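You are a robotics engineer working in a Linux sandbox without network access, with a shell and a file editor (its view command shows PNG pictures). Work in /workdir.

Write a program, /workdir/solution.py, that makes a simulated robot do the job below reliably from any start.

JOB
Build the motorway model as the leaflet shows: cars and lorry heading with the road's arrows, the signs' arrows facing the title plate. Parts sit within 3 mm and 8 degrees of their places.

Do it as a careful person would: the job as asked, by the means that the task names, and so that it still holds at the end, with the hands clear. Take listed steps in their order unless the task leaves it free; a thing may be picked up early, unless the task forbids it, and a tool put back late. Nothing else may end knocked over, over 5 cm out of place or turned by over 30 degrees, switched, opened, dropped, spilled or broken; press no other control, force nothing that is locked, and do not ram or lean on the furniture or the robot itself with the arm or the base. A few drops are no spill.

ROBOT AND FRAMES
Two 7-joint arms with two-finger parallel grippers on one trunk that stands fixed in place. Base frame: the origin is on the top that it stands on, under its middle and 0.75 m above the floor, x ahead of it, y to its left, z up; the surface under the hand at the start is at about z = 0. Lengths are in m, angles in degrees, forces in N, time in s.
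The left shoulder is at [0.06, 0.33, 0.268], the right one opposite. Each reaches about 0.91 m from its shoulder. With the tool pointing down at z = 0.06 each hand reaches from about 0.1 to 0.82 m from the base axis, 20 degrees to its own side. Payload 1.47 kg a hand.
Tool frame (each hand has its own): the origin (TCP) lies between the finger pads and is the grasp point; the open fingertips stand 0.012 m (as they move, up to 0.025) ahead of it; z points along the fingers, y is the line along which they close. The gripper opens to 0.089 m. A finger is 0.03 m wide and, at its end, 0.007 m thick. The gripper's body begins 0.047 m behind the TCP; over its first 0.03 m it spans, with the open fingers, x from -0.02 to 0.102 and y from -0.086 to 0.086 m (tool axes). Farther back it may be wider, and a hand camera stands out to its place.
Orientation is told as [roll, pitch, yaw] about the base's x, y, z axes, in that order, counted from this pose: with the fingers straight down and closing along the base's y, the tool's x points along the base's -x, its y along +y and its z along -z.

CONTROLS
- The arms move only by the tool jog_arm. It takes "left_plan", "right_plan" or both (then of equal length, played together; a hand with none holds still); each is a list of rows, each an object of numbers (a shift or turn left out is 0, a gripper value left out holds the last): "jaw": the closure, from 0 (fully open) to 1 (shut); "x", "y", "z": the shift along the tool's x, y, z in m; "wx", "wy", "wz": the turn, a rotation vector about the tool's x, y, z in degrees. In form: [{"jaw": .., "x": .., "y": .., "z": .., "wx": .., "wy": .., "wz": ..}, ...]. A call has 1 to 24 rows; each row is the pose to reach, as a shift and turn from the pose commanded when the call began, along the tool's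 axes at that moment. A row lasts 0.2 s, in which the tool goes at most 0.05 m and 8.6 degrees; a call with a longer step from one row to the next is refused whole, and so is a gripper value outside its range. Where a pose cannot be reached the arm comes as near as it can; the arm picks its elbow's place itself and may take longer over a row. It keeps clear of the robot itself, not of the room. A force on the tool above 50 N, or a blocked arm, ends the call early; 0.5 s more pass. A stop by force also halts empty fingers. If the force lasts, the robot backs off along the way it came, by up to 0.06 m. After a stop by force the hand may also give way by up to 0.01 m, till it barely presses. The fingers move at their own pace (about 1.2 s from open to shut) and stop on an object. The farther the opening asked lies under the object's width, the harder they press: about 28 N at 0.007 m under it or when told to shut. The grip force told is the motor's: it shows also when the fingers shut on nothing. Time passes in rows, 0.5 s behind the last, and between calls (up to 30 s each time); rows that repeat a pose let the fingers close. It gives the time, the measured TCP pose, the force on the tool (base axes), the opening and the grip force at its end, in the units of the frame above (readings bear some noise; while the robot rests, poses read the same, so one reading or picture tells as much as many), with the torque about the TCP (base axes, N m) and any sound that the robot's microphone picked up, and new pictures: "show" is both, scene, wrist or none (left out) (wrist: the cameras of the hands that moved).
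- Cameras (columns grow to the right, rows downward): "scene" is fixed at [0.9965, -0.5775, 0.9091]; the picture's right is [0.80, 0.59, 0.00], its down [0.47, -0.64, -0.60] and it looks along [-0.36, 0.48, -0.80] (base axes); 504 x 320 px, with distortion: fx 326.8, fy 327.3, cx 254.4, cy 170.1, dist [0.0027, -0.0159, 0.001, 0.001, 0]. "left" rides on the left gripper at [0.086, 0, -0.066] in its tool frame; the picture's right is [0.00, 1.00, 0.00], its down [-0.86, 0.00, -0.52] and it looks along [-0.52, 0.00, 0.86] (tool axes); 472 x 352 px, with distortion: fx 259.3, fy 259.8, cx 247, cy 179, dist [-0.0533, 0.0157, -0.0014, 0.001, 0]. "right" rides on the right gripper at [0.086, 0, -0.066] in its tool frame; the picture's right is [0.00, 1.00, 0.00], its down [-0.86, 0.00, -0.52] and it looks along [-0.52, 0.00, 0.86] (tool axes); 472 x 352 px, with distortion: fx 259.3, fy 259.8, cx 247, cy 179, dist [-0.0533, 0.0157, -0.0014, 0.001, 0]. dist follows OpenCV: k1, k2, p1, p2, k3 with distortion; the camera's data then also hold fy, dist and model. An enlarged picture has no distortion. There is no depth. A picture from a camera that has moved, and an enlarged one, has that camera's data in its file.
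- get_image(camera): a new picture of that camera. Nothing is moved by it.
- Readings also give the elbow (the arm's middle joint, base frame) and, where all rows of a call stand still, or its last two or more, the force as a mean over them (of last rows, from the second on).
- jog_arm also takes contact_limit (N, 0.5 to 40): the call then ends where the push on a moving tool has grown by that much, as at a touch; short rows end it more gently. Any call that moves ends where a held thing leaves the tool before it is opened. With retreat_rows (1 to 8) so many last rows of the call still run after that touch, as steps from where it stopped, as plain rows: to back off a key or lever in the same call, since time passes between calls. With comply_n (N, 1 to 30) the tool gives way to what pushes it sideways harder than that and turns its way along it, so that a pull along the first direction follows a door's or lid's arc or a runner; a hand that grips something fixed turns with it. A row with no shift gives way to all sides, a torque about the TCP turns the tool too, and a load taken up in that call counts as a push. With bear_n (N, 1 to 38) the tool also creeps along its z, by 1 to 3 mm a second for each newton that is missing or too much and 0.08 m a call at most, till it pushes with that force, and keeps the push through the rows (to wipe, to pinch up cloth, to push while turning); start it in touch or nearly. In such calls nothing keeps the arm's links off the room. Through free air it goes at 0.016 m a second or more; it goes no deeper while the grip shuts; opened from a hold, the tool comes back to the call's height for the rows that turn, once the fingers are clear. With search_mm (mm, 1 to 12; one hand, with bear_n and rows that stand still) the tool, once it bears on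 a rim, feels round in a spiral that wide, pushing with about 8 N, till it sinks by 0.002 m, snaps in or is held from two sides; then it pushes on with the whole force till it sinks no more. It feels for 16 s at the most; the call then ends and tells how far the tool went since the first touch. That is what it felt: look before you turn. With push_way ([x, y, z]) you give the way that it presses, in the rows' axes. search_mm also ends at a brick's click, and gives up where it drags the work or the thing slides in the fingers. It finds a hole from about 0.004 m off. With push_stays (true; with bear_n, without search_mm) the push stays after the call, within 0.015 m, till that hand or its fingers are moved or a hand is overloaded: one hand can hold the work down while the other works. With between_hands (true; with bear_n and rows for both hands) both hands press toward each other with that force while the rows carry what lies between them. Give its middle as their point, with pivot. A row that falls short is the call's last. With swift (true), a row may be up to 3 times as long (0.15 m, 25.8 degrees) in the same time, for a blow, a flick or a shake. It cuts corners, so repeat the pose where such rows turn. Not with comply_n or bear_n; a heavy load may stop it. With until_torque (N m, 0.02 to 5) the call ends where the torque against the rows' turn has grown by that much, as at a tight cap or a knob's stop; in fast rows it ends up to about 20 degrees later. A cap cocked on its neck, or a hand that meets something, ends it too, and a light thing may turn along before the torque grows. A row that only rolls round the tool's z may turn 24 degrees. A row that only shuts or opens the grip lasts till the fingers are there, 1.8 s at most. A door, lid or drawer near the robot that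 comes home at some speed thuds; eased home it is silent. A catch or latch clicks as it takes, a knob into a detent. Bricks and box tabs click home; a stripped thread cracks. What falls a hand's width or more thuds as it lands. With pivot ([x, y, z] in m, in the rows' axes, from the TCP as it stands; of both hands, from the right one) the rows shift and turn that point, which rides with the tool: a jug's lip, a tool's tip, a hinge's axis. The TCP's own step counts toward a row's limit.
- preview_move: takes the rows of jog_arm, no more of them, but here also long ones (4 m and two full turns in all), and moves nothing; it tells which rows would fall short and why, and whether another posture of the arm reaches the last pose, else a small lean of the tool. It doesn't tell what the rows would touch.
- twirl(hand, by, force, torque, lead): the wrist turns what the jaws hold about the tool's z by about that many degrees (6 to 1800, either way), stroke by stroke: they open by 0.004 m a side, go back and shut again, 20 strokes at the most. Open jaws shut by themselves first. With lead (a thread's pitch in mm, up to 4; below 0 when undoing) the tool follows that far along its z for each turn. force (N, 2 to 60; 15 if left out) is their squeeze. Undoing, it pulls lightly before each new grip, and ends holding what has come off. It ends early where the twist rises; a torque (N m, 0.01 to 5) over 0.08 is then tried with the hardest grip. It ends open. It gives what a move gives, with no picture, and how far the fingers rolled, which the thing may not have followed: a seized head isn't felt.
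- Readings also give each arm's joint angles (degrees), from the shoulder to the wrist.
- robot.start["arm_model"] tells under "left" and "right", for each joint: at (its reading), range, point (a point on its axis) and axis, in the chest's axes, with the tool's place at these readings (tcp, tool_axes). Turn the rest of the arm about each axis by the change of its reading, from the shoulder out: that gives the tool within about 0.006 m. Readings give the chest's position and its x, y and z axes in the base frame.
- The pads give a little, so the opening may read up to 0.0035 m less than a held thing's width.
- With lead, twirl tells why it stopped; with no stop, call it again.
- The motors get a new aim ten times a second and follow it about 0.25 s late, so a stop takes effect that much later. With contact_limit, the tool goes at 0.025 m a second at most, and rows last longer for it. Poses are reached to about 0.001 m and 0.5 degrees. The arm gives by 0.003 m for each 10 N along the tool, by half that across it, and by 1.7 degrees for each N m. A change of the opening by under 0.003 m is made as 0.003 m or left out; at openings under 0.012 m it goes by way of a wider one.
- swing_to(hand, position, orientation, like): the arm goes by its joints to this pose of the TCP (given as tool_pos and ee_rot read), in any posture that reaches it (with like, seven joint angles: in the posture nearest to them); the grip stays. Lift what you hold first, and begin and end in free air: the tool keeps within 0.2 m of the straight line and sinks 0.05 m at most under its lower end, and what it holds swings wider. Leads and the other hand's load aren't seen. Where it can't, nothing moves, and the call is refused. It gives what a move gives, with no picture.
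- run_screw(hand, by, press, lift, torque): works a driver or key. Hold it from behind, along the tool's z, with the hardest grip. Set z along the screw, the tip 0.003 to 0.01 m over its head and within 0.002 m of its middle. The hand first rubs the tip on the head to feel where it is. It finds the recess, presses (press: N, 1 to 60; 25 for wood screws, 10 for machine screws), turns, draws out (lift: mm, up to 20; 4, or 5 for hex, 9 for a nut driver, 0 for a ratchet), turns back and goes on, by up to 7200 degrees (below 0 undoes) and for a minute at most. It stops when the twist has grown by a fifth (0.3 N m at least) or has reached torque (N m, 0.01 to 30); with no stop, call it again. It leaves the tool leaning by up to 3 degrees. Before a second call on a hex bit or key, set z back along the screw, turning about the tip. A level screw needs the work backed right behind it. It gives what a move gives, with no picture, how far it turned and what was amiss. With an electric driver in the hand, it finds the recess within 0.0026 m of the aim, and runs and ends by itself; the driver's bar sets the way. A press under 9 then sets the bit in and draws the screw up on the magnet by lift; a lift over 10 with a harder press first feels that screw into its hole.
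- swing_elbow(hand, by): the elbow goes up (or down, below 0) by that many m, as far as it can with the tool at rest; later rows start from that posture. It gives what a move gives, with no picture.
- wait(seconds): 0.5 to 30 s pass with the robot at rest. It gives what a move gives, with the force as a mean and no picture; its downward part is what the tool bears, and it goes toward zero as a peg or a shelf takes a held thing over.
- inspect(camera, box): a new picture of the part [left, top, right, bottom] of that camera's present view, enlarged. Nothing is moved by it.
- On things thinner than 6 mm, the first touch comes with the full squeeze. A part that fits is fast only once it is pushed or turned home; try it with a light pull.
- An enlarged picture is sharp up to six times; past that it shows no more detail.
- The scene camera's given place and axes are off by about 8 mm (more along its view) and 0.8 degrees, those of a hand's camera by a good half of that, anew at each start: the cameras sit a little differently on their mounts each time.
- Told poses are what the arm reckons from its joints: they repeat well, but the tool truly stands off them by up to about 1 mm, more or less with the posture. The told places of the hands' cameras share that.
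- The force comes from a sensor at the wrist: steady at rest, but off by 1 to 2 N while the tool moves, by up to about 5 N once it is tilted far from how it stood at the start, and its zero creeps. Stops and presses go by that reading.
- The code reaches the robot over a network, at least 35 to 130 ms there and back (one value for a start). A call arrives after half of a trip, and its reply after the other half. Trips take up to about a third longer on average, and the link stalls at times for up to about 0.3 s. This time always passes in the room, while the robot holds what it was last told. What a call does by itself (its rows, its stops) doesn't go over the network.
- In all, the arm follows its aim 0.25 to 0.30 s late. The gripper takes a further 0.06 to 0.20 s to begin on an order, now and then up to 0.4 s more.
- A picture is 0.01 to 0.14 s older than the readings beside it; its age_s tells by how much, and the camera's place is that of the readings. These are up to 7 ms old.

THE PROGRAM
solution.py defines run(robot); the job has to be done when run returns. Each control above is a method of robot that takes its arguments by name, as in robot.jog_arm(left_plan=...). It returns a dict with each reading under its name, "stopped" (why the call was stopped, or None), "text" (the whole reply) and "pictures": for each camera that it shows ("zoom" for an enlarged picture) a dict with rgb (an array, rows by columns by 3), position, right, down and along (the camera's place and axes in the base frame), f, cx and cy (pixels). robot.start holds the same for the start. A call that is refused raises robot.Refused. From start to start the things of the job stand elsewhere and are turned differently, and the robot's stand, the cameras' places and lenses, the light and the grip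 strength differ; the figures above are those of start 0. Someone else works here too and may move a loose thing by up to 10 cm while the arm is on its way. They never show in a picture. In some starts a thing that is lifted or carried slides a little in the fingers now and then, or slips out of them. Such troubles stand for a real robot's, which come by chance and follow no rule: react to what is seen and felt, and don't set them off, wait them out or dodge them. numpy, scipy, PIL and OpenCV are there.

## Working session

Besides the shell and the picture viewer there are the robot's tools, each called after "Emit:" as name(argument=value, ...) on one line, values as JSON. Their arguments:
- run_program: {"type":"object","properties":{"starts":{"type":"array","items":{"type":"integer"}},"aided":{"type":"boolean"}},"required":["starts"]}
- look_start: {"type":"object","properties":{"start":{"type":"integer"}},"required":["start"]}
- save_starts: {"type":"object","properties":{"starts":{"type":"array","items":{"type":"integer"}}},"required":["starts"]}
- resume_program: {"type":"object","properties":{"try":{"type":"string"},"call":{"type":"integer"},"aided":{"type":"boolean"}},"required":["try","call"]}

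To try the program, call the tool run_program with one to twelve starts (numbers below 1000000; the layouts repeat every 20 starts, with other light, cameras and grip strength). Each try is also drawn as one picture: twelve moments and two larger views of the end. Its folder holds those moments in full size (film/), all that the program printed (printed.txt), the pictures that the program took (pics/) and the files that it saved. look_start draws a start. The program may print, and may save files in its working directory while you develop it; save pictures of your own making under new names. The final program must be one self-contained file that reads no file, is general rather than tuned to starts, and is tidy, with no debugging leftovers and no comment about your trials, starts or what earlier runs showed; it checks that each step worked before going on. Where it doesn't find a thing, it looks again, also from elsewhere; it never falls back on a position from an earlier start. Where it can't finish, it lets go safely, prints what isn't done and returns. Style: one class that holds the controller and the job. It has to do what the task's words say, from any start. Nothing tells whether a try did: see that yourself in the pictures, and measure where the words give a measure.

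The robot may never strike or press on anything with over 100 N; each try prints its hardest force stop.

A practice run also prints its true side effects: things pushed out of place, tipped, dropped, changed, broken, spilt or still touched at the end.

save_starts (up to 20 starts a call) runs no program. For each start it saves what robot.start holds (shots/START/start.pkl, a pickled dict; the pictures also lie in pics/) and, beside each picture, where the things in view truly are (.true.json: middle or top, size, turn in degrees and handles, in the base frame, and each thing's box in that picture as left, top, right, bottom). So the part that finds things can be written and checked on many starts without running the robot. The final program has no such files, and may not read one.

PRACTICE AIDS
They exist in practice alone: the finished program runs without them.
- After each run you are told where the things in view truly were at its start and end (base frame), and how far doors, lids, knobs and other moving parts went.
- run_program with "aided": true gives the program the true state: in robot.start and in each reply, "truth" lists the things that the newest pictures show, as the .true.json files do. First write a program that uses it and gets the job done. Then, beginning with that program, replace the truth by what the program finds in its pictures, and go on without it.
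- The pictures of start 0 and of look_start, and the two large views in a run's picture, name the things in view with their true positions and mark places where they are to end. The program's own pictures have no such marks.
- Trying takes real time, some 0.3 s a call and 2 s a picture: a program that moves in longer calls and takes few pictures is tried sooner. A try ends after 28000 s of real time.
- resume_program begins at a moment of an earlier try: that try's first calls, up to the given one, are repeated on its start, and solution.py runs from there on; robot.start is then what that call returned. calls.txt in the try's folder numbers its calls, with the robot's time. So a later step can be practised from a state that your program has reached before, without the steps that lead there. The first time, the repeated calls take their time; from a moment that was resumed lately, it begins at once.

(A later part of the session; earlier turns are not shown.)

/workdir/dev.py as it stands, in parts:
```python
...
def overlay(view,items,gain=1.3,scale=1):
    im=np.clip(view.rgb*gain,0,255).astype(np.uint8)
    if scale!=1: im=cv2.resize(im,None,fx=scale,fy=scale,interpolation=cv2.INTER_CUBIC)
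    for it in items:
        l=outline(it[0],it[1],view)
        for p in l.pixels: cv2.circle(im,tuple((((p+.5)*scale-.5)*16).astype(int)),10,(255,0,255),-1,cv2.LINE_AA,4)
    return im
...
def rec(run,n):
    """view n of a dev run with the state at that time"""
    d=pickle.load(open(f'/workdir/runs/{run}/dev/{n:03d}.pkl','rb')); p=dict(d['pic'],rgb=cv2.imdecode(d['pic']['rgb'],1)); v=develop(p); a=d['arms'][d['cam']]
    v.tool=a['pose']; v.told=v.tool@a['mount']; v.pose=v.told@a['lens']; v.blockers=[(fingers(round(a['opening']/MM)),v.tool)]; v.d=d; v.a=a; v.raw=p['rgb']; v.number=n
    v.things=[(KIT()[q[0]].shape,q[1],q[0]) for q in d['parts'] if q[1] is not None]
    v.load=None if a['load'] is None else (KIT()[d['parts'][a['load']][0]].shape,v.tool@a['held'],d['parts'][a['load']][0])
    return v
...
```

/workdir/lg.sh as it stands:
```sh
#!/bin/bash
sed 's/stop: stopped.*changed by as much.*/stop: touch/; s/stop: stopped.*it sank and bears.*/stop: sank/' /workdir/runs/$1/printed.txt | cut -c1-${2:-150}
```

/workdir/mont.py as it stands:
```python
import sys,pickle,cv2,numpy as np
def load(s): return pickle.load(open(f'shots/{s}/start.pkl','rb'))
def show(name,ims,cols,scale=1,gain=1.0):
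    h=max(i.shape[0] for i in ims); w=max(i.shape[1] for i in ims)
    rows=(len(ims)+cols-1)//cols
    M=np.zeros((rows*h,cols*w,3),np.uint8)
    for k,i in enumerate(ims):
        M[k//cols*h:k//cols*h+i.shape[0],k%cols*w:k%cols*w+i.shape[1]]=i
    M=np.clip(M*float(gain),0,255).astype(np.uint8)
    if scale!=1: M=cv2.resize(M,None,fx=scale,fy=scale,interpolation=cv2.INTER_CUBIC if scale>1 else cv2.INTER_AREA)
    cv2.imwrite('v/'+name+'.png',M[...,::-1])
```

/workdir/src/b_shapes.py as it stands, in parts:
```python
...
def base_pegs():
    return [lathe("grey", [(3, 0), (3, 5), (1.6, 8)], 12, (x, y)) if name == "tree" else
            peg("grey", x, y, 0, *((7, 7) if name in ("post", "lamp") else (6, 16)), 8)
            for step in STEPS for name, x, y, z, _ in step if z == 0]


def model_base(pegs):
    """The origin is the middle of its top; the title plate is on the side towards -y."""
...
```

```bash
cd /workdir && ./lg.sh 010_start29 170 | grep -v "^-- call" | head -210; cat > t1.py <<'E'
from dev import *
ims=[overlay(rec('010_start29',n),[],1.5,1.5) for n in (88,89)]
v=rec('010_start28',5); ims.append(overlay(v,[(model_base(base_pegs()),rec('010_start28',6).d['base'])],1.4,1.5))
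v=rec('010_start29',86); ims.append(overlay(v,[],1.5,1.5))
show('a',ims,2)
E
python3 t1.py
```

```text
 leaf 0.45 (298.1 -42.3 2.0 | 60.0 0.0 83.9) mat (529.6 6.2 6.0 | 0.0 0.0 -0.2)
 cal left sup 0.88 (512.2 0.6 22.0 | 0.0 0.0 90.6) (-0.0 1.6 -1.5 | -0.1 0.1 0.1)
 cal left sup 0.85 (501.9 -0.0 22.0 | 0.0 0.0 90.3) (-8.0 -1.4 -4.9 | -0.1 -0.2 0.2)
 cal left sup 0.85 (501.9 -0.0 22.0 | 0.0 -0.0 90.0) (-6.7 -1.3 -5.1 | -0.1 -0.4 0.4)
 cal left sup 0.86 (501.8 -0.1 22.0 | 0.0 -0.0 90.0) (-6.7 -1.5 -5.1 | -0.1 -0.5 0.4)
 cal right sup 0.88 (501.8 -0.1 22.0 | 0.0 -0.0 90.0) (-2.3 -2.7 -0.3 | -0.8 -0.4 -0.0)
 cal right sup 0.86 (501.8 -0.0 22.0 | 0.0 -0.0 90.0) (-2.1 -2.3 -0.5 | -0.7 -0.5 0.0)
 cal right sup 0.85 (502.0 -0.0 22.0 | 0.0 -0.0 90.0) (-1.7 -2.1 -0.5 | -0.7 -0.5 -0.0)
 cal right sup 0.86 (502.0 0.1 22.0 | 0.0 -0.0 90.0) (-1.4 -2.0 -0.5 | -0.7 -0.5 0.0)
 mat 0.40 (522.1 0.2 6.0 | 0.0 0.0 -0.0) leaf (300.0 -43.6 2.0 | 60.0 0.0 83.2)
 mat 0.49 (522.2 -0.0 6.0 | 0.0 0.0 0.0) leaf (300.0 -43.6 2.0 | 60.0 0.0 83.2)
 find 22 views 125s: hedge 401,335,59/0, hedge 431,263,54/0, hedge 417,189,86/0, white car 545,171,-91/0, yellow car 672,266,-103/0, red car 580,261,5/0, lorry 388,436,14
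  ways 0.73/up1/m0.00 0.73/up0/m0.00 0.73/up0/m0.00 0.73/up-1/m-1.00 [19, 22, 17, 18]
 recheck p23 0.63 (0.4 0.3 -0.3 | 0.0 0.1 -0.1)
  ways 0.69/up1/m0.00 0.70/up0/m-1.00 0.70/up0/m0.00 0.70/up-1/m-1.00 [23, 19, 22, 17]
 recheck p24 0.79 (-0.8 -0.6 0.0 | 0.0 0.0 0.3)
  ways 0.71/up1/m0.00 0.71/up0/m-1.00 0.71/up0/m-1.00 0.71/up-1/m-1.00 [23, 24, 19, 22]
 ident hedge 2 looks (401.8 335.9 6.4 | -0.0 -0.0 59.2)
  ways 0.69/up1/m0.00 0.69/up0/m-1.00 0.69/up0/m-1.00 0.69/up-1/m-1.00 [23, 24, 19, 22]
 ident hedge 0 looks (431.8 263.8 6.3 | 0.0 0.1 54.2)
  ways 0.70/up1/m0.00 0.70/up0/m0.00 0.70/up0/m-1.00 0.70/up-1/m-1.00 [24, 19, 22, 9]
 recheck p25 0.71 (0.2 0.7 -0.2 | -0.0 -0.0 -0.7)
  ways 0.70/up1/m0.00 0.71/up0/m-1.00 0.71/up0/m-1.00 0.71/up-1/m-1.00 [25, 24, 19, 22]
 ident hedge 1 looks (416.7 189.9 6.5 | 0.0 0.0 86.1)
t157 p26 plan hedge left cost 0.9 w16 tilt 0>0  0.5s
 recheck p26 0.75 (0.1 0.2 -0.5 | -0.0 -0.0 -0.1)
 load w16.1 firm 0.59 slid 0.60 (-0.1 -0.2 -0.0 | -0.0 -0.1 -0.1)
 base sup 0.87 (-0.1 -0.2 0.3 | -0.0 0.1 -0.0)
  #96 jog_arm {'contact_limit': 5} z 55.8 F [-0.3, 0.0, -0.2] stop: touch
 lowered 5.7 [-0.1 -0.3]
  #97 jog_arm {'bear_n': 9.0} z 49.9 F [-1.9, 1.6, 8.3] stop: None
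 let go [ 0.3 -0.7 -0.2]
 base sup 0.86 (-0.5 -0.3 0.3 | 0.0 0.1 0.1)
 sits hedge True home 0.67 (-0.3 -0.0 -0.0 | -0.0 -0.1 0.3) other 0.70 (-0.2 -0.1 0.1 | -0.6 -0.8 0.3)
t184 p29 plan hedge left cost 1.0 w16 tilt 0>0  0.1s
 recheck p29 0.79 (0.1 0.2 -0.3 | 0.0 -0.1 0.0)
 load w16.1 firm 0.55 slid 0.55 (0.1 -0.3 -0.0 | -0.0 -0.1 -0.1)
 base sup 0.87 (0.4 0.1 0.3 | -0.0 0.1 -0.0)
 lowered 0.4 [-0.   0.2]
 let go [-0.   0.2  0.4]
 base sup 0.89 (-0.2 0.2 0.4 | 0.0 0.0 -0.0)
 sits hedge True home 0.60 (-0.0 0.1 0.0 | 0.0 -0.0 1.0) other 0.60 (0.0 0.1 0.2 | -0.2 0.1 -179.0)
t210 p32 plan hedge left cost 1.0 w16 tilt 0>0  0.2s
 recheck p32 0.78 (-0.1 0.1 -0.4 | 0.0 0.0 0.0)
 load w16.1 firm 0.54 slid 0.54 (0.0 -0.2 -0.0 | 0.1 0.0 -0.2)
 base sup 0.86 (0.0 -0.3 0.1 | -0.0 0.1 0.1)
  #133 jog_arm {'contact_limit': 5} z 56.6 F [-0.8, 0.0, 0.4] stop: touch
 lowered 6.6 [ 0.2 -0.2]
  #134 jog_arm {'bear_n': 9.0} z 50.1 F [-2.7, 1.4, 8.1] stop: None
 let go [ 0.9 -0.3  0.1]
 base sup 0.90 (-0.5 -0.4 0.3 | 0.0 0.1 -0.1)
 sits hedge True home 0.63 (-0.3 -0.0 -0.0 | 0.0 0.1 0.9) other 0.65 (-0.1 1.0 -1.7 | 1.6 -1.5 0.9)
  ways 0.60/up1/m0.00 0.32/up1/m0.00 0.31/up-1/m0.00 0.24/up-1/m0.00 [25, 34, 33, 6]
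 ident white car 0 looks (545.7 171.2 5.9 | -0.0 0.0 -91.3)
t240 p35 plan white car left cost 0.9 w18 tilt 0>0  0.3s
 recheck p35 0.77 (0.6 0.0 0.1 | 0.0 -0.0 0.0)
 load w18.0 firm 0.60 slid 0.62 (0.0 0.5 0.1 | 0.0 -0.1 -0.2)
 base sup 0.88 (0.1 -0.1 0.1 | 0.0 -0.0 -0.1)
 lowered 0.1 [ 0.4 -0.1]
 let go [ 0.4 -0.1  0.1]
 base sup 0.91 (0.2 0.1 0.2 | -0.0 -0.0 0.0)
 sits white car True home 0.80 (0.3 0.2 0.0 | -0.0 0.0 0.2) other 0.78 (0.2 1.2 1.6 | 0.6 -0.1 0.2)
  ways 0.55/up1/m0.00 0.31/up1/m0.00 0.41/up-1/m0.00 0.43/up-1/m0.00 [17, 18, 20, 22]
 ident yellow car 0 looks (672.0 266.9 7.0 | -0.4 0.5 -103.0)
t265 p38 plan yellow car left cost 0.8 w18 tilt 0>0  0.2s
 recheck p38 0.69 (-0.0 -0.1 -0.8 | 0.4 -0.4 -0.3)
 load w18.0 firm 0.44 slid 0.44 (-0.0 -0.1 0.2 | -0.2 -0.1 -0.3)
 base sup 0.89 (0.0 -0.4 0.1 | 0.1 -0.0 0.0)
 lowered -0.1 [ 0.  -0.2]
 let go [ 0.  -0.2 -0.1]
 base sup 0.91 (-0.2 0.3 0.5 | 0.1 -0.0 0.0)
 sits yellow car True home 0.72 (0.2 0.1 0.1 | -0.0 0.0 0.3) other 0.71 (0.2 1.0 1.5 | 0.5 -0.2 0.3)
  ways 0.57/up1/m0.00 0.26/up1/m0.00 0.27/up-1/m0.00 0.27/up-1/m0.00 [35, 38, 25, 17]
 ident red car 0 looks (579.9 261.7 6.1 | -0.0 -0.0 5.4)
t295 p41 plan red car left cost 1.2 w18 tilt 0>0  0.3s
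 recheck p41 0.71 (-0.1 0.4 -0.1 | -0.0 0.0 -0.2)
 load w18.0 firm 0.57 slid 0.57 (-0.2 -0.2 -0.0 | 0.4 -0.1 0.0)
 base sup 0.87 (-0.1 -0.6 0.4 | 0.0 0.1 0.1)
 lowered -0.6 [-0.3  0.1]
 let go [-0.3  0.1 -0.6]
 base sup 0.92 (0.1 0.4 0.2 | 0.1 0.1 -0.0)
 sits red car True home 0.66 (-0.2 -0.3 -0.2 | 0.1 -0.1 0.1) other 0.65 (-0.2 -0.1 -0.4 | 0.2 -0.5 0.2)
 ident lorry 0 looks (388.0 434.2 7.6 | -8.2 1.9 14.3)
t323 p44 plan lorry left cost 1.7 w24 tilt 7>15  0.4s
 recheck p44 0.75 (-0.1 0.7 -0.7 | 0.7 -0.1 -0.2)
 load w23.9 firm 0.48 slid 0.48 (-0.1 0.0 -0.1 | -0.5 0.1 -0.1)
 base sup 0.92 (0.1 -0.4 0.2 | -0.0 0.1 0.0)
  #207 jog_arm {'contact_limit': 5} z 54.5 F [-0.3, 0.3, 0.8] stop: touch
 lowered 0.4 [ 0.  -0.2]
 let go [ 0.  -0.2  0.4]
 base sup 0.95 (-0.1 -0.0 0.2 | 0.0 0.1 0.0)
 sits lorry True home 0.58 (-0.2 0.0 0.3 | 0.0 -0.0 -0.1) other 0.59 (-0.2 -1.2 1.4 | -0.6 0.2 0.0)
  ways 0.73/up1/m0.00 0.49/up0/m-1.00 0.49/up0/m0.00 0.73/up-1/m-1.00 [38, 41, 21, 17]
 ident container 0 looks (637.5 404.8 6.6 | 0.3 -0.6 162.9)
t352 p47 plan container left cost 0.8 w23 tilt 0>0  0.3s
 recheck p47 0.68 (-0.2 -0.5 -0.6 | -0.3 0.4 -0.3)
 load w22.9 firm 0.57 slid 0.59 (0.1 0.2 0.3 | 0.4 -0.0 0.0)
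 base sup 0.91 (0.5 0.6 0.1 | -0.0 0.0 -0.1)
  #225 jog_arm {'contact_limit': 5} z 68.4 F [-0.1, -0.3, 0.3] stop: touch
 lowered 1.1 [ 0.5 -0.2]
 let go [ 0.5 -0.2  1.1]
 base sup 0.92 (0.1 -0.1 0.3 | -0.1 0.0 0.0)
 sits container False home 0.56 (-0.3 -0.2 0.3 | -0.1 -0.1 0.1) other 0.65 (0.1 3.8 5.3 | 2.5 -0.4 0.1)
 base sup 0.86 (-0.5 0.5 0.1 | -0.0 0.1 -0.0)
 sits container True home 0.64 (0.3 -0.0 0.4 | 0.1 -0.1 0.2) other 0.67 (0.7 0.2 0.4 | 1.5 0.5 -179.6)
 ident tree 0 looks (559.7 417.1 5.8 | 0.2 0.1 0.6)
 ident tree 0 looks (648.8 165.7 5.9 | -0.2 0.0 -1.5)
 ident tree 0 looks (667.9 72.0 5.3 | 0.5 0.1 1.8)
t385 p51 plan tree left cost 0.2 w34 tilt 0>0  1.0s
 recheck p51 0.60 (-0.1 0.0 0.6 | -0.2 0.7 -5.8)
 load w32.9 firm 0.49 slid 0.51 (-1.1 0.5 0.1 | 1.0 0.5 -0.0)
 base sup 0.86 (0.3 -0.5 -0.1 | -0.0 -0.1 0.0)
  #246 jog_arm {'contact_limit': 5} z 76.1 F [0.1, -0.3, 0.8] stop: touch
 lowered 0.2 [0.1 0.1]
 let go [0.1 0.1 0.2]
 base sup 0.85 (-0.0 0.2 0.4 | 0.0 -0.1 0.0)
 sits tree True home 0.53 (0.3 -0.0 -0.2 | 0.1 0.3 -0.0) other 0.55 (0.2 0.0 0.5 | -2.1 1.0 -179.6)
t411 p54 plan tree left cost 0.2 w34 tilt 0>0  0.8s
 recheck p54 0.64 (0.8 -0.1 0.0 | 0.1 0.0 1.6)
 load w32.9 firm 0.50 slid 0.50 (-0.6 -0.3 -0.0 | 0.1 1.4 -0.0)
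 base sup 0.90 (-0.2 -0.3 0.1 | 0.0 -0.0 0.0)
 lowered 0.2 [ 0.2 -0.2]
 let go [ 0.2 -0.2  0.2]
 base sup 0.95 (-0.2 0.3 0.2 | 0.1 -0.0 0.0)
 sits tree True home 0.49 (0.2 -0.3 -0.2 | 0.1 0.2 -0.2) other 0.51 (0.2 -0.4 0.3 | 1.7 0.6 180.0)
t434 p57 plan tree left cost 0.2 w34 tilt 0>0  0.3s
 recheck p57 0.63 (0.8 -0.4 0.2 | -0.2 -0.1 3.8)
 load w32.9 firm 0.45 slid 0.49 (0.0 -0.1 -0.1 | 0.0 0.8 0.0)
 base sup 0.92 (-0.0 -0.0 0.2 | 0.0 0.0 -0.0)
 lowered -0.0 [ 0.5 -0. ]
 let go [ 0.5 -0.  -0. ]
 base sup 0.93 (0.1 0.1 0.2 | 0.0 0.0 -0.0)
 sits tree True home 0.54 (0.1 0.3 -0.2 | -0.1 0.2 -0.0) other 0.54 (0.8 0.5 2.8 | 0.1 2.7 0.8)
 ident post 0 looks (597.3 -249.9 6.1 | 0.1 0.1 8.4)
 ident post 0 looks (652.2 -263.9 6.1 | 0.1 -0.1 67.4)
t459 p60 plan post right cost 1.4 w12 tilt 0>0  0.4s
 recheck p60 0.63 (-0.3 0.2 -0.0 | -0.2 -0.1 -0.8)
 load w12.1 firm 0.61 slid 0.64 (-0.1 -0.1 0.3 | -0.5 -0.2 0.0)
 base sup 0.94 (0.3 -1.0 0.3 | 0.0 0.0 0.0)
  #299 jog_arm {'contact_limit': 5} z 64.5 F [-0.6, 0.0, 0.4] stop: touch
 lowered -0.1 [-0.6  0. ]
 let go [-0.6  0.  -0.1]
 base sup 0.92 (-0.1 0.3 0.4 | 0.0 0.0 0.0)
 sits post True home 0.61 (-0.0 -0.3 0.1 | -0.2 -0.0 0.2) other 0.61 (-0.0 -0.9 1.3 | 0.1 -0.1 -179.7)
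t490 p63 plan post right cost 0.5 w12 tilt 0>0  0.2s
 recheck p63 0.69 (0.1 0.3 -0.0 | -0.1 0.2 -0.2)
 load w12.1 firm 0.56 slid 0.56 (0.4 0.1 0.4 | 0.0 1.0 -0.0)
 base sup 0.92 (0.2 0.2 0.2 | -0.0 -0.0 -0.0)
 lowered -0.3 [-0.1  0.8]
 let go [-0.1  0.8 -0.3]
 base sup 0.94 (-0.1 0.1 0.6 | 0.1 0.0 0.0)
 sits post True home 0.61 (0.0 0.1 0.2 | 0.0 0.1 -0.1) other 0.63 (-0.8 0.0 2.1 | 0.0 -0.5 -0.2)
 ident beam 0 looks (478.3 -194.0 7.0 | 0.6 -0.2 -3.0)
t517 p66 plan beam right cost 0.5 w15 tilt 0>0  0.4s
 recheck p66 0.67 (0.2 0.0 -0.2 | -0.3 -0.0 -0.3)
 load w14.9 firm 0.65 slid 0.62 (0.9 -0.5 0.6 | -0.2 -1.9 0.3)
 base sup 0.91 (0.3 -0.3 0.4 | -0.0 -0.0 0.0)
  #335 jog_arm {'contact_limit': 5} z 115.2 F [-0.1, -0.2, 0.1] stop: touch
 lowered 2.1 [-0.1 -0. ]
  #336 jog_arm {'bear_n': 9.0} z 113.7 F [-2.0, -1.9, 8.1] stop: None
 let go [1.2 1.  0.6]
 base sup 0.91 (-0.3 -0.2 0.2 | 0.0 -0.0 -0.1)
 sits beam True home 0.57 (-0.1 0.2 -0.2 | -0.0 0.1 -0.0) other 0.62 (3.8 -0.2 8.4 | 4.7 1.2 -179.8)
  ways 0.00/up1/m0.00 0.00/up1/m0.00 []
 recheck p69 0.72 (-0.2 -0.6 0.7 | -4.0 -0.0 0.3)
  ways 0.72/up1/m-1.00 0.72/up1/m0.00 [69]
 recheck p70 0.50 (1.0 0.6 -0.9 | 3.7 -0.1 -0.2)
  ways 0.52/up1/m-1.00 0.52/up1/m0.00 [69, 70]
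 recheck p71 0.73 (-0.5 0.7 0.9 | 2.1 0.2 0.0)
  ways 0.62/up1/m-1.00 0.62/up1/m0.83 [69, 71, 70]
 ident blue sign 3 looks (537.9 -387.2 7.3 | -2.0 -0.9 62.7)
t565 p72 plan blue sign right cost 1.2 w3 tilt 2>0  0.5s
 recheck p72 0.71 (-0.3 0.5 -1.3 | 2.0 0.9 1.0)
 load w2.8 firm 0.70 slid 0.71 (0.0 -0.2 0.1 | 0.1 -0.5 0.2)
 base sup 0.91 (0.2 0.3 -0.0 | 0.0 -0.0 0.0)
 lowered -0.2 [0.6 0.2]
 let go [ 0.6  0.2 -0.2]
 base sup 0.92 (-0.1 -0.4 0.1 | -0.0 -0.0 -0.0)
 sits blue sign True home 0.66 (0.2 -0.2 -0.1 | 0.1 -0.0 -0.4) other 0.66 (0.3 -0.4 -0.1 | -0.3 -0.3 -0.4)
  ways 0.59/up1/m0.00 0.59/up1/m0.00 [66, 60, 63, 70]
 recheck p75 0.55 (-0.3 1.2 -0.5 | -0.1 -0.0 -0.3)
  ways 0.56/up1/m0.81 0.55/up1/m0.00 [66, 75, 60, 63]
 ident green sign 1 looks (535.9 -260.5 6.5 | 0.6 -0.2 -65.7)
t598 p76 plan green sign right cost 0.6 w3 tilt 0>0  0.3s
 recheck p76 0.66 (0.1 -0.2 -0.4 | -0.6 0.2 -0.3)
 load w2.8 firm 0.56 slid 0.68 (0.0 -0.1 0.0 | 0.1 -0.1 -0.1)
 base sup 0.95 (0.2 0.3 0.3 | -0.0 -0.0 0.0)
 lowered -0.2 [0.3 0.3]
 let go [ 0.3  0.3 -0.2]
 base sup 0.90 (-0.2 -0.1 0.2 | -0.0 -0.0 0.0)
 sits green sign True home 0.57 (0.2 -0.5 -0.1 | 0.1 -0.0 0.0) other 0.58 (0.3 -1.3 -0.3 | -1.0 -0.6 0.3)
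  ways 0.52/up1/m0.00 0.52/up1/m-1.00 [71, 70, 72, 69]
Setback: no pose to go to
 ident orange sign 0 looks (569.8 -511.3 0.5 | -0.1 -0.1 17.2)
t625 p79 plan orange sign right cost 3.4 w3 tilt 0>0  0.6s
 recheck p79 0.61 (0.3 0.9 -0.5 | 0.3 0.1 -0.3)
 load w2.8 firm 0.56 slid 0.56 (-0.3 0.4 -0.1 | -0.1 -0.1 0.2)
 base sup 0.91 (-0.2 0.1 0.1 | -0.0 0.1 0.0)
  #400 jog_arm {'contact_limit': 5} z 153.4 F [-0.7, 0.1, 0.6] stop: touch
 lowered 7.5 [-1.2  0.7]
  #401 jog_arm {'bear_n': 9.0} z 145.5 F [-1.5, -1.1, 7.8] stop: None
 let go [-0.4  1.2 -0.4]
 base sup 0.92 (0.4 0.2 0.0 | -0.0 0.1 -0.0)
 sits orange sign True home 0.67 (0.2 0.2 0.1 | 0.2 0.0 -0.4) other 0.66 (-0.3 0.7 1.1 | 0.9 1.0 -0.3)
 ident lamp 0 looks (596.9 -314.9 6.0 | 0.1 -0.0 151.0)
 ident lamp 0 looks (597.3 -390.0 6.4 | 0.1 0.1 -10.8)
t656 p82 plan lamp right cost 1.3 w3 tilt 0>0  0.8s
 recheck p82 0.68 (0.3 0.1 0.0 | -0.2 0.0 0.0)
 load w4.0 firm 0.69 slid 0.69 (-1.2 -0.0 -0.1 | -0.2 0.3 0.1)
 base sup 0.95 (-0.1 -0.4 0.5 | 0.0 -0.0 -0.1)
```

View /workdir/v/a.png

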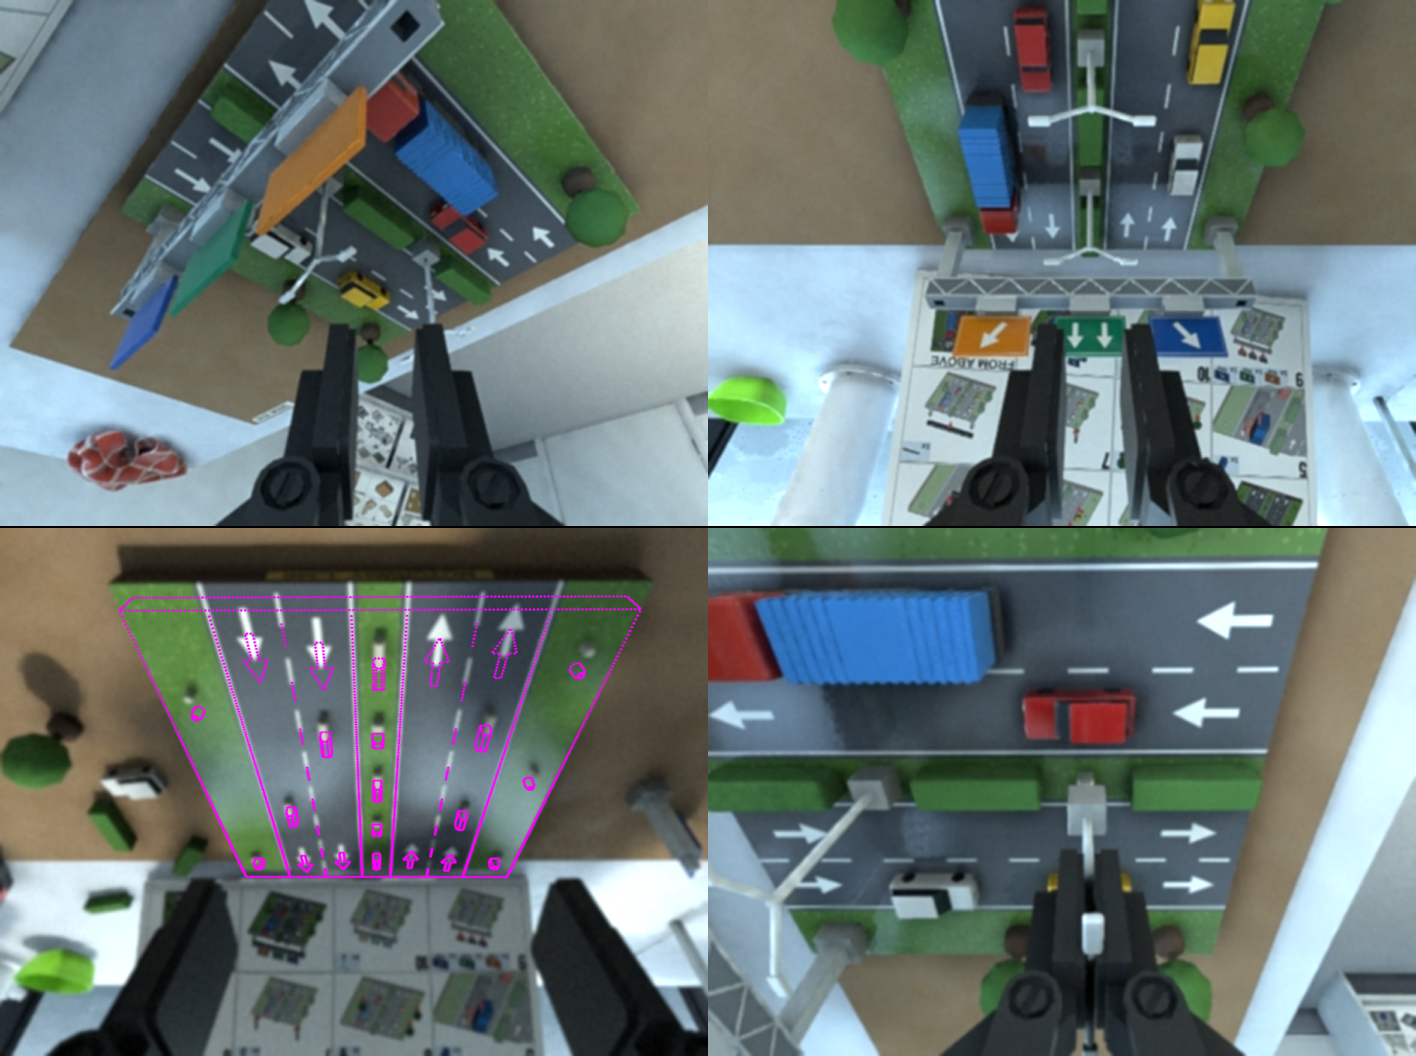

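```bash
cd /workdir && for k in 2 15 18; do echo == $k; grep -B7 -A2 "!!" fk/$k.txt | cut -c1-160; done; echo; grep -v "^ cal\|ways\| base sup" fk/16.txt | cut -c1-330 | head -40
```

```text
== 2
 cal right sup 0.92 (579.0 -25.0 22.0 | 0.0 0.0 176.0) (-2.2 -3.3 -1.5 | 0.3 -0.1 0.4)
 cal right sup 0.89 (579.0 -25.0 22.0 | 0.0 0.0 176.0) (-2.3 -3.2 -1.5 | 0.3 -0.1 0.4)
 cal left sup 0.91 (579.0 -25.0 22.0 | 0.0 0.0 176.0) (-0.6 2.4 -3.1 | -0.2 0.1 0.6)
 cal left sup 0.91 (579.0 -25.0 22.0 | 0.0 0.0 176.0) (-0.3 2.5 -3.2 | -0.1 0.0 0.5)
 cal left sup 0.89 (579.0 -25.0 22.0 | 0.0 0.0 176.0) (-0.3 2.7 -3.2 | -0.1 0.0 0.5)
 cal left sup 0.89 (579.0 -25.0 22.0 | 0.0 0.0 176.0) (-0.2 2.7 -3.2 | -0.1 0.0 0.5)
 mat 0.41 (521.9 0.3 6.0 | 0.0 0.0 0.0) leaf (305.2 38.3 2.0 | 60.0 0.0 92.3)
   !! hits rack/cloth
 mat 0.49 (522.0 -0.0 6.0 | 0.0 0.0 -0.0) leaf (305.2 38.3 2.0 | 60.0 0.0 92.3)
 find 22 views 83s: hedge 242,307,96/0, hedge 438,359,123/0, hedge 455,179,159/0, white car 693,200,-31/12, yellow car 554,448,174/11, red car 670,307,-152/0, l
== 15
   !! right link hits leaflet
 leaf 0.69 (339.6 -303.4 2.0 | 60.0 0.0 89.1) mat (539.3 -310.9 6.0 | 0.0 0.0 -0.1)
 cal right sup 0.90 (505.7 -296.5 22.0 | 0.0 0.0 90.1) (0.0 1.0 -1.0 | -0.5 -0.0 -0.0)
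== 18
 cal right sup 0.88 (502.1 -300.0 22.0 | 0.0 0.0 90.1) (-3.6 -1.6 0.3 | -0.3 0.5 -0.4)
 cal right sup 0.68 (495.9 -300.0 22.0 | -0.0 0.0 90.1) (-3.6 -1.8 0.3 | -0.4 0.5 -0.4)
 cal left sup 0.84 (495.9 -300.0 22.0 | -0.0 0.0 90.1) (4.3 -3.8 -6.6 | -0.0 -0.4 -0.3)
 cal left sup 0.91 (505.4 -295.1 22.0 | -0.0 0.0 90.0) (4.2 -3.1 -6.8 | 0.0 -0.3 -0.2)
 cal left sup 0.84 (502.7 -300.0 22.0 | 0.0 0.0 90.0) (-0.4 -2.1 -6.3 | 0.1 -0.3 -0.2)
 cal left sup 0.91 (502.7 -300.1 21.9 | 0.0 -0.0 90.0) (-0.5 -2.1 -6.3 | 0.1 -0.3 -0.2)
 mat 0.45 (522.0 -298.9 6.0 | 0.0 0.0 0.0) leaf (328.6 -385.7 2.0 | 60.0 0.0 93.3)
   !! hits rack/cloth
 mat 0.49 (522.0 -300.4 6.0 | 0.0 0.0 -0.0) leaf (328.6 -385.7 2.0 | 60.0 0.0 93.3)
 find 23 views 110s: hedge 432,9,163/1, hedge 376,14,125/0, hedge 345,-45,84/7, white car 566,35,3/0, yellow car 495,-122,42/0, red car 657,-89,178/0, lorry 437

 leaf 0.67 (297.0 14.1 2.0 | 60.0 0.0 87.3) mat (538.9 -12.7 6.0 | 0.0 0.0 -0.1)
 mat 0.45 (521.9 -0.4 6.0 | 0.0 0.0 -0.0) leaf (303.6 16.5 2.0 | 60.0 0.0 87.1)
 mat 0.52 (522.2 -0.1 6.0 | 0.0 0.0 -0.0) leaf (303.6 16.5 2.0 | 60.0 0.0 87.1)
 find 23 views 88s: hedge 424,253,161/0, hedge 384,179,147/0, hedge 346,258,136/0, white car 584,262,-13/0, yellow car 567,396,82/0, red car 545,452,32/9, lorry 421,460,171/4, container 666,178,4/0, tree 645,334,-5/0, tree 675,403,-10/0, tree 534,191,-6/0, post 517,-363,72/0, post 412,-180,87/0, beam 435,-312,33/0, blue sign 626
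 recheck p24 0.90 (-0.1 -0.1 -0.1 | -0.0 -0.0 -0.7)
Setback: no pose to go to
 ident hedge 1 looks (425.0 253.1 6.1 | 0.0 0.0 161.2)
Setback: no pose to go to
 ident hedge 0 looks (384.2 180.0 6.3 | 0.2 -0.1 147.1)
Setback: no pose to go to
 ident hedge 0 looks (346.2 258.0 0.3 | 0.1 0.2 136.5)
t90 p25 plan hedge right cost 1.0 w16 tilt 0>0  0.4s
 recheck p25 0.89 (0.2 0.2 0.1 | -0.3 0.0 -0.2)
 load w15.0 firm 0.79 slid 0.80 (0.2 -0.3 -0.2 | 0.1 0.0 0.1)
 lowered -0.2 [-0. -0.]
 let go [-0.  -0.  -0.2]
 sits hedge True home 0.64 (-0.0 0.0 -0.1 | -0.0 -0.0 -0.4) other 0.64 (0.1 0.2 -0.5 | -0.7 0.4 179.6)
t112 p28 plan hedge right cost 1.0 w16 tilt 0>0  0.1s
 recheck p28 0.90 (0.1 0.2 -0.1 | -0.1 -0.0 -0.4)
 load w15.0 firm 0.70 slid 0.74 (0.1 -0.2 -0.0 | 0.2 0.0 0.0)
 lowered -0.2 [-0.  0.]
 let go [-0.   0.  -0.2]
 sits hedge True home 0.59 (0.0 -0.0 -0.1 | -0.0 -0.0 -0.4) other 0.62 (1.2 0.4 10.4 | -2.2 1.0 -0.2)
t133 p31 plan hedge right cost 1.8 w16 tilt 0>0  0.2s
 recheck p31 0.90 (0.2 0.1 -0.0 | -0.3 -0.1 -0.4)
 load w15.0 firm 0.71 slid 0.77 (0.1 -0.3 -0.1 | -0.0 0.0 0.0)
 lowered 0.3 [-0.1  0. ]
 let go [-0.1  0.   0.3]
 sits hedge True home 0.60 (0.0 0.3 0.1 | -0.0 -0.0 -0.3) other 0.57 (-0.9 -3.0 8.5 | -0.9 -0.5 0.8)
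 ident white car 0 looks (585.0 262.1 6.0 | -0.0 -0.0 -13.6)
t153 p34 plan white car left cost 2.0 w18 tilt 0>0  0.3s
 recheck p34 0.77 (0.3 -0.1 -0.0 | -0.0 0.0 -0.5)
 load w17.0 firm 0.66 slid 0.66 (0.1 -0.2 0.1 | -0.0 0.0 0.0)
 lowered 0.3 [0. 0.]
 let go [0.  0.  0.3]
 sits white car True home 0.73 (-0.1 0.1 0.0 | -0.1 0.0 0.1) other 0.73 (-0.1 -1.5 2.3 | -1.2 -0.2 -0.0)
 recheck p37 0.72 (-0.1 -0.1 -0.1 | -0.0 0.0 0.0)
 ident yellow car 1 looks (568.0 396.1 6.0 | -0.1 -0.0 82.2)
t187 p38 plan yellow car left cost 1.0 w18 tilt 0>0  0.3s
 recheck p38 0.73 (0.1 -0.1 0.0 | 0.0 0.0 -0.3)
```

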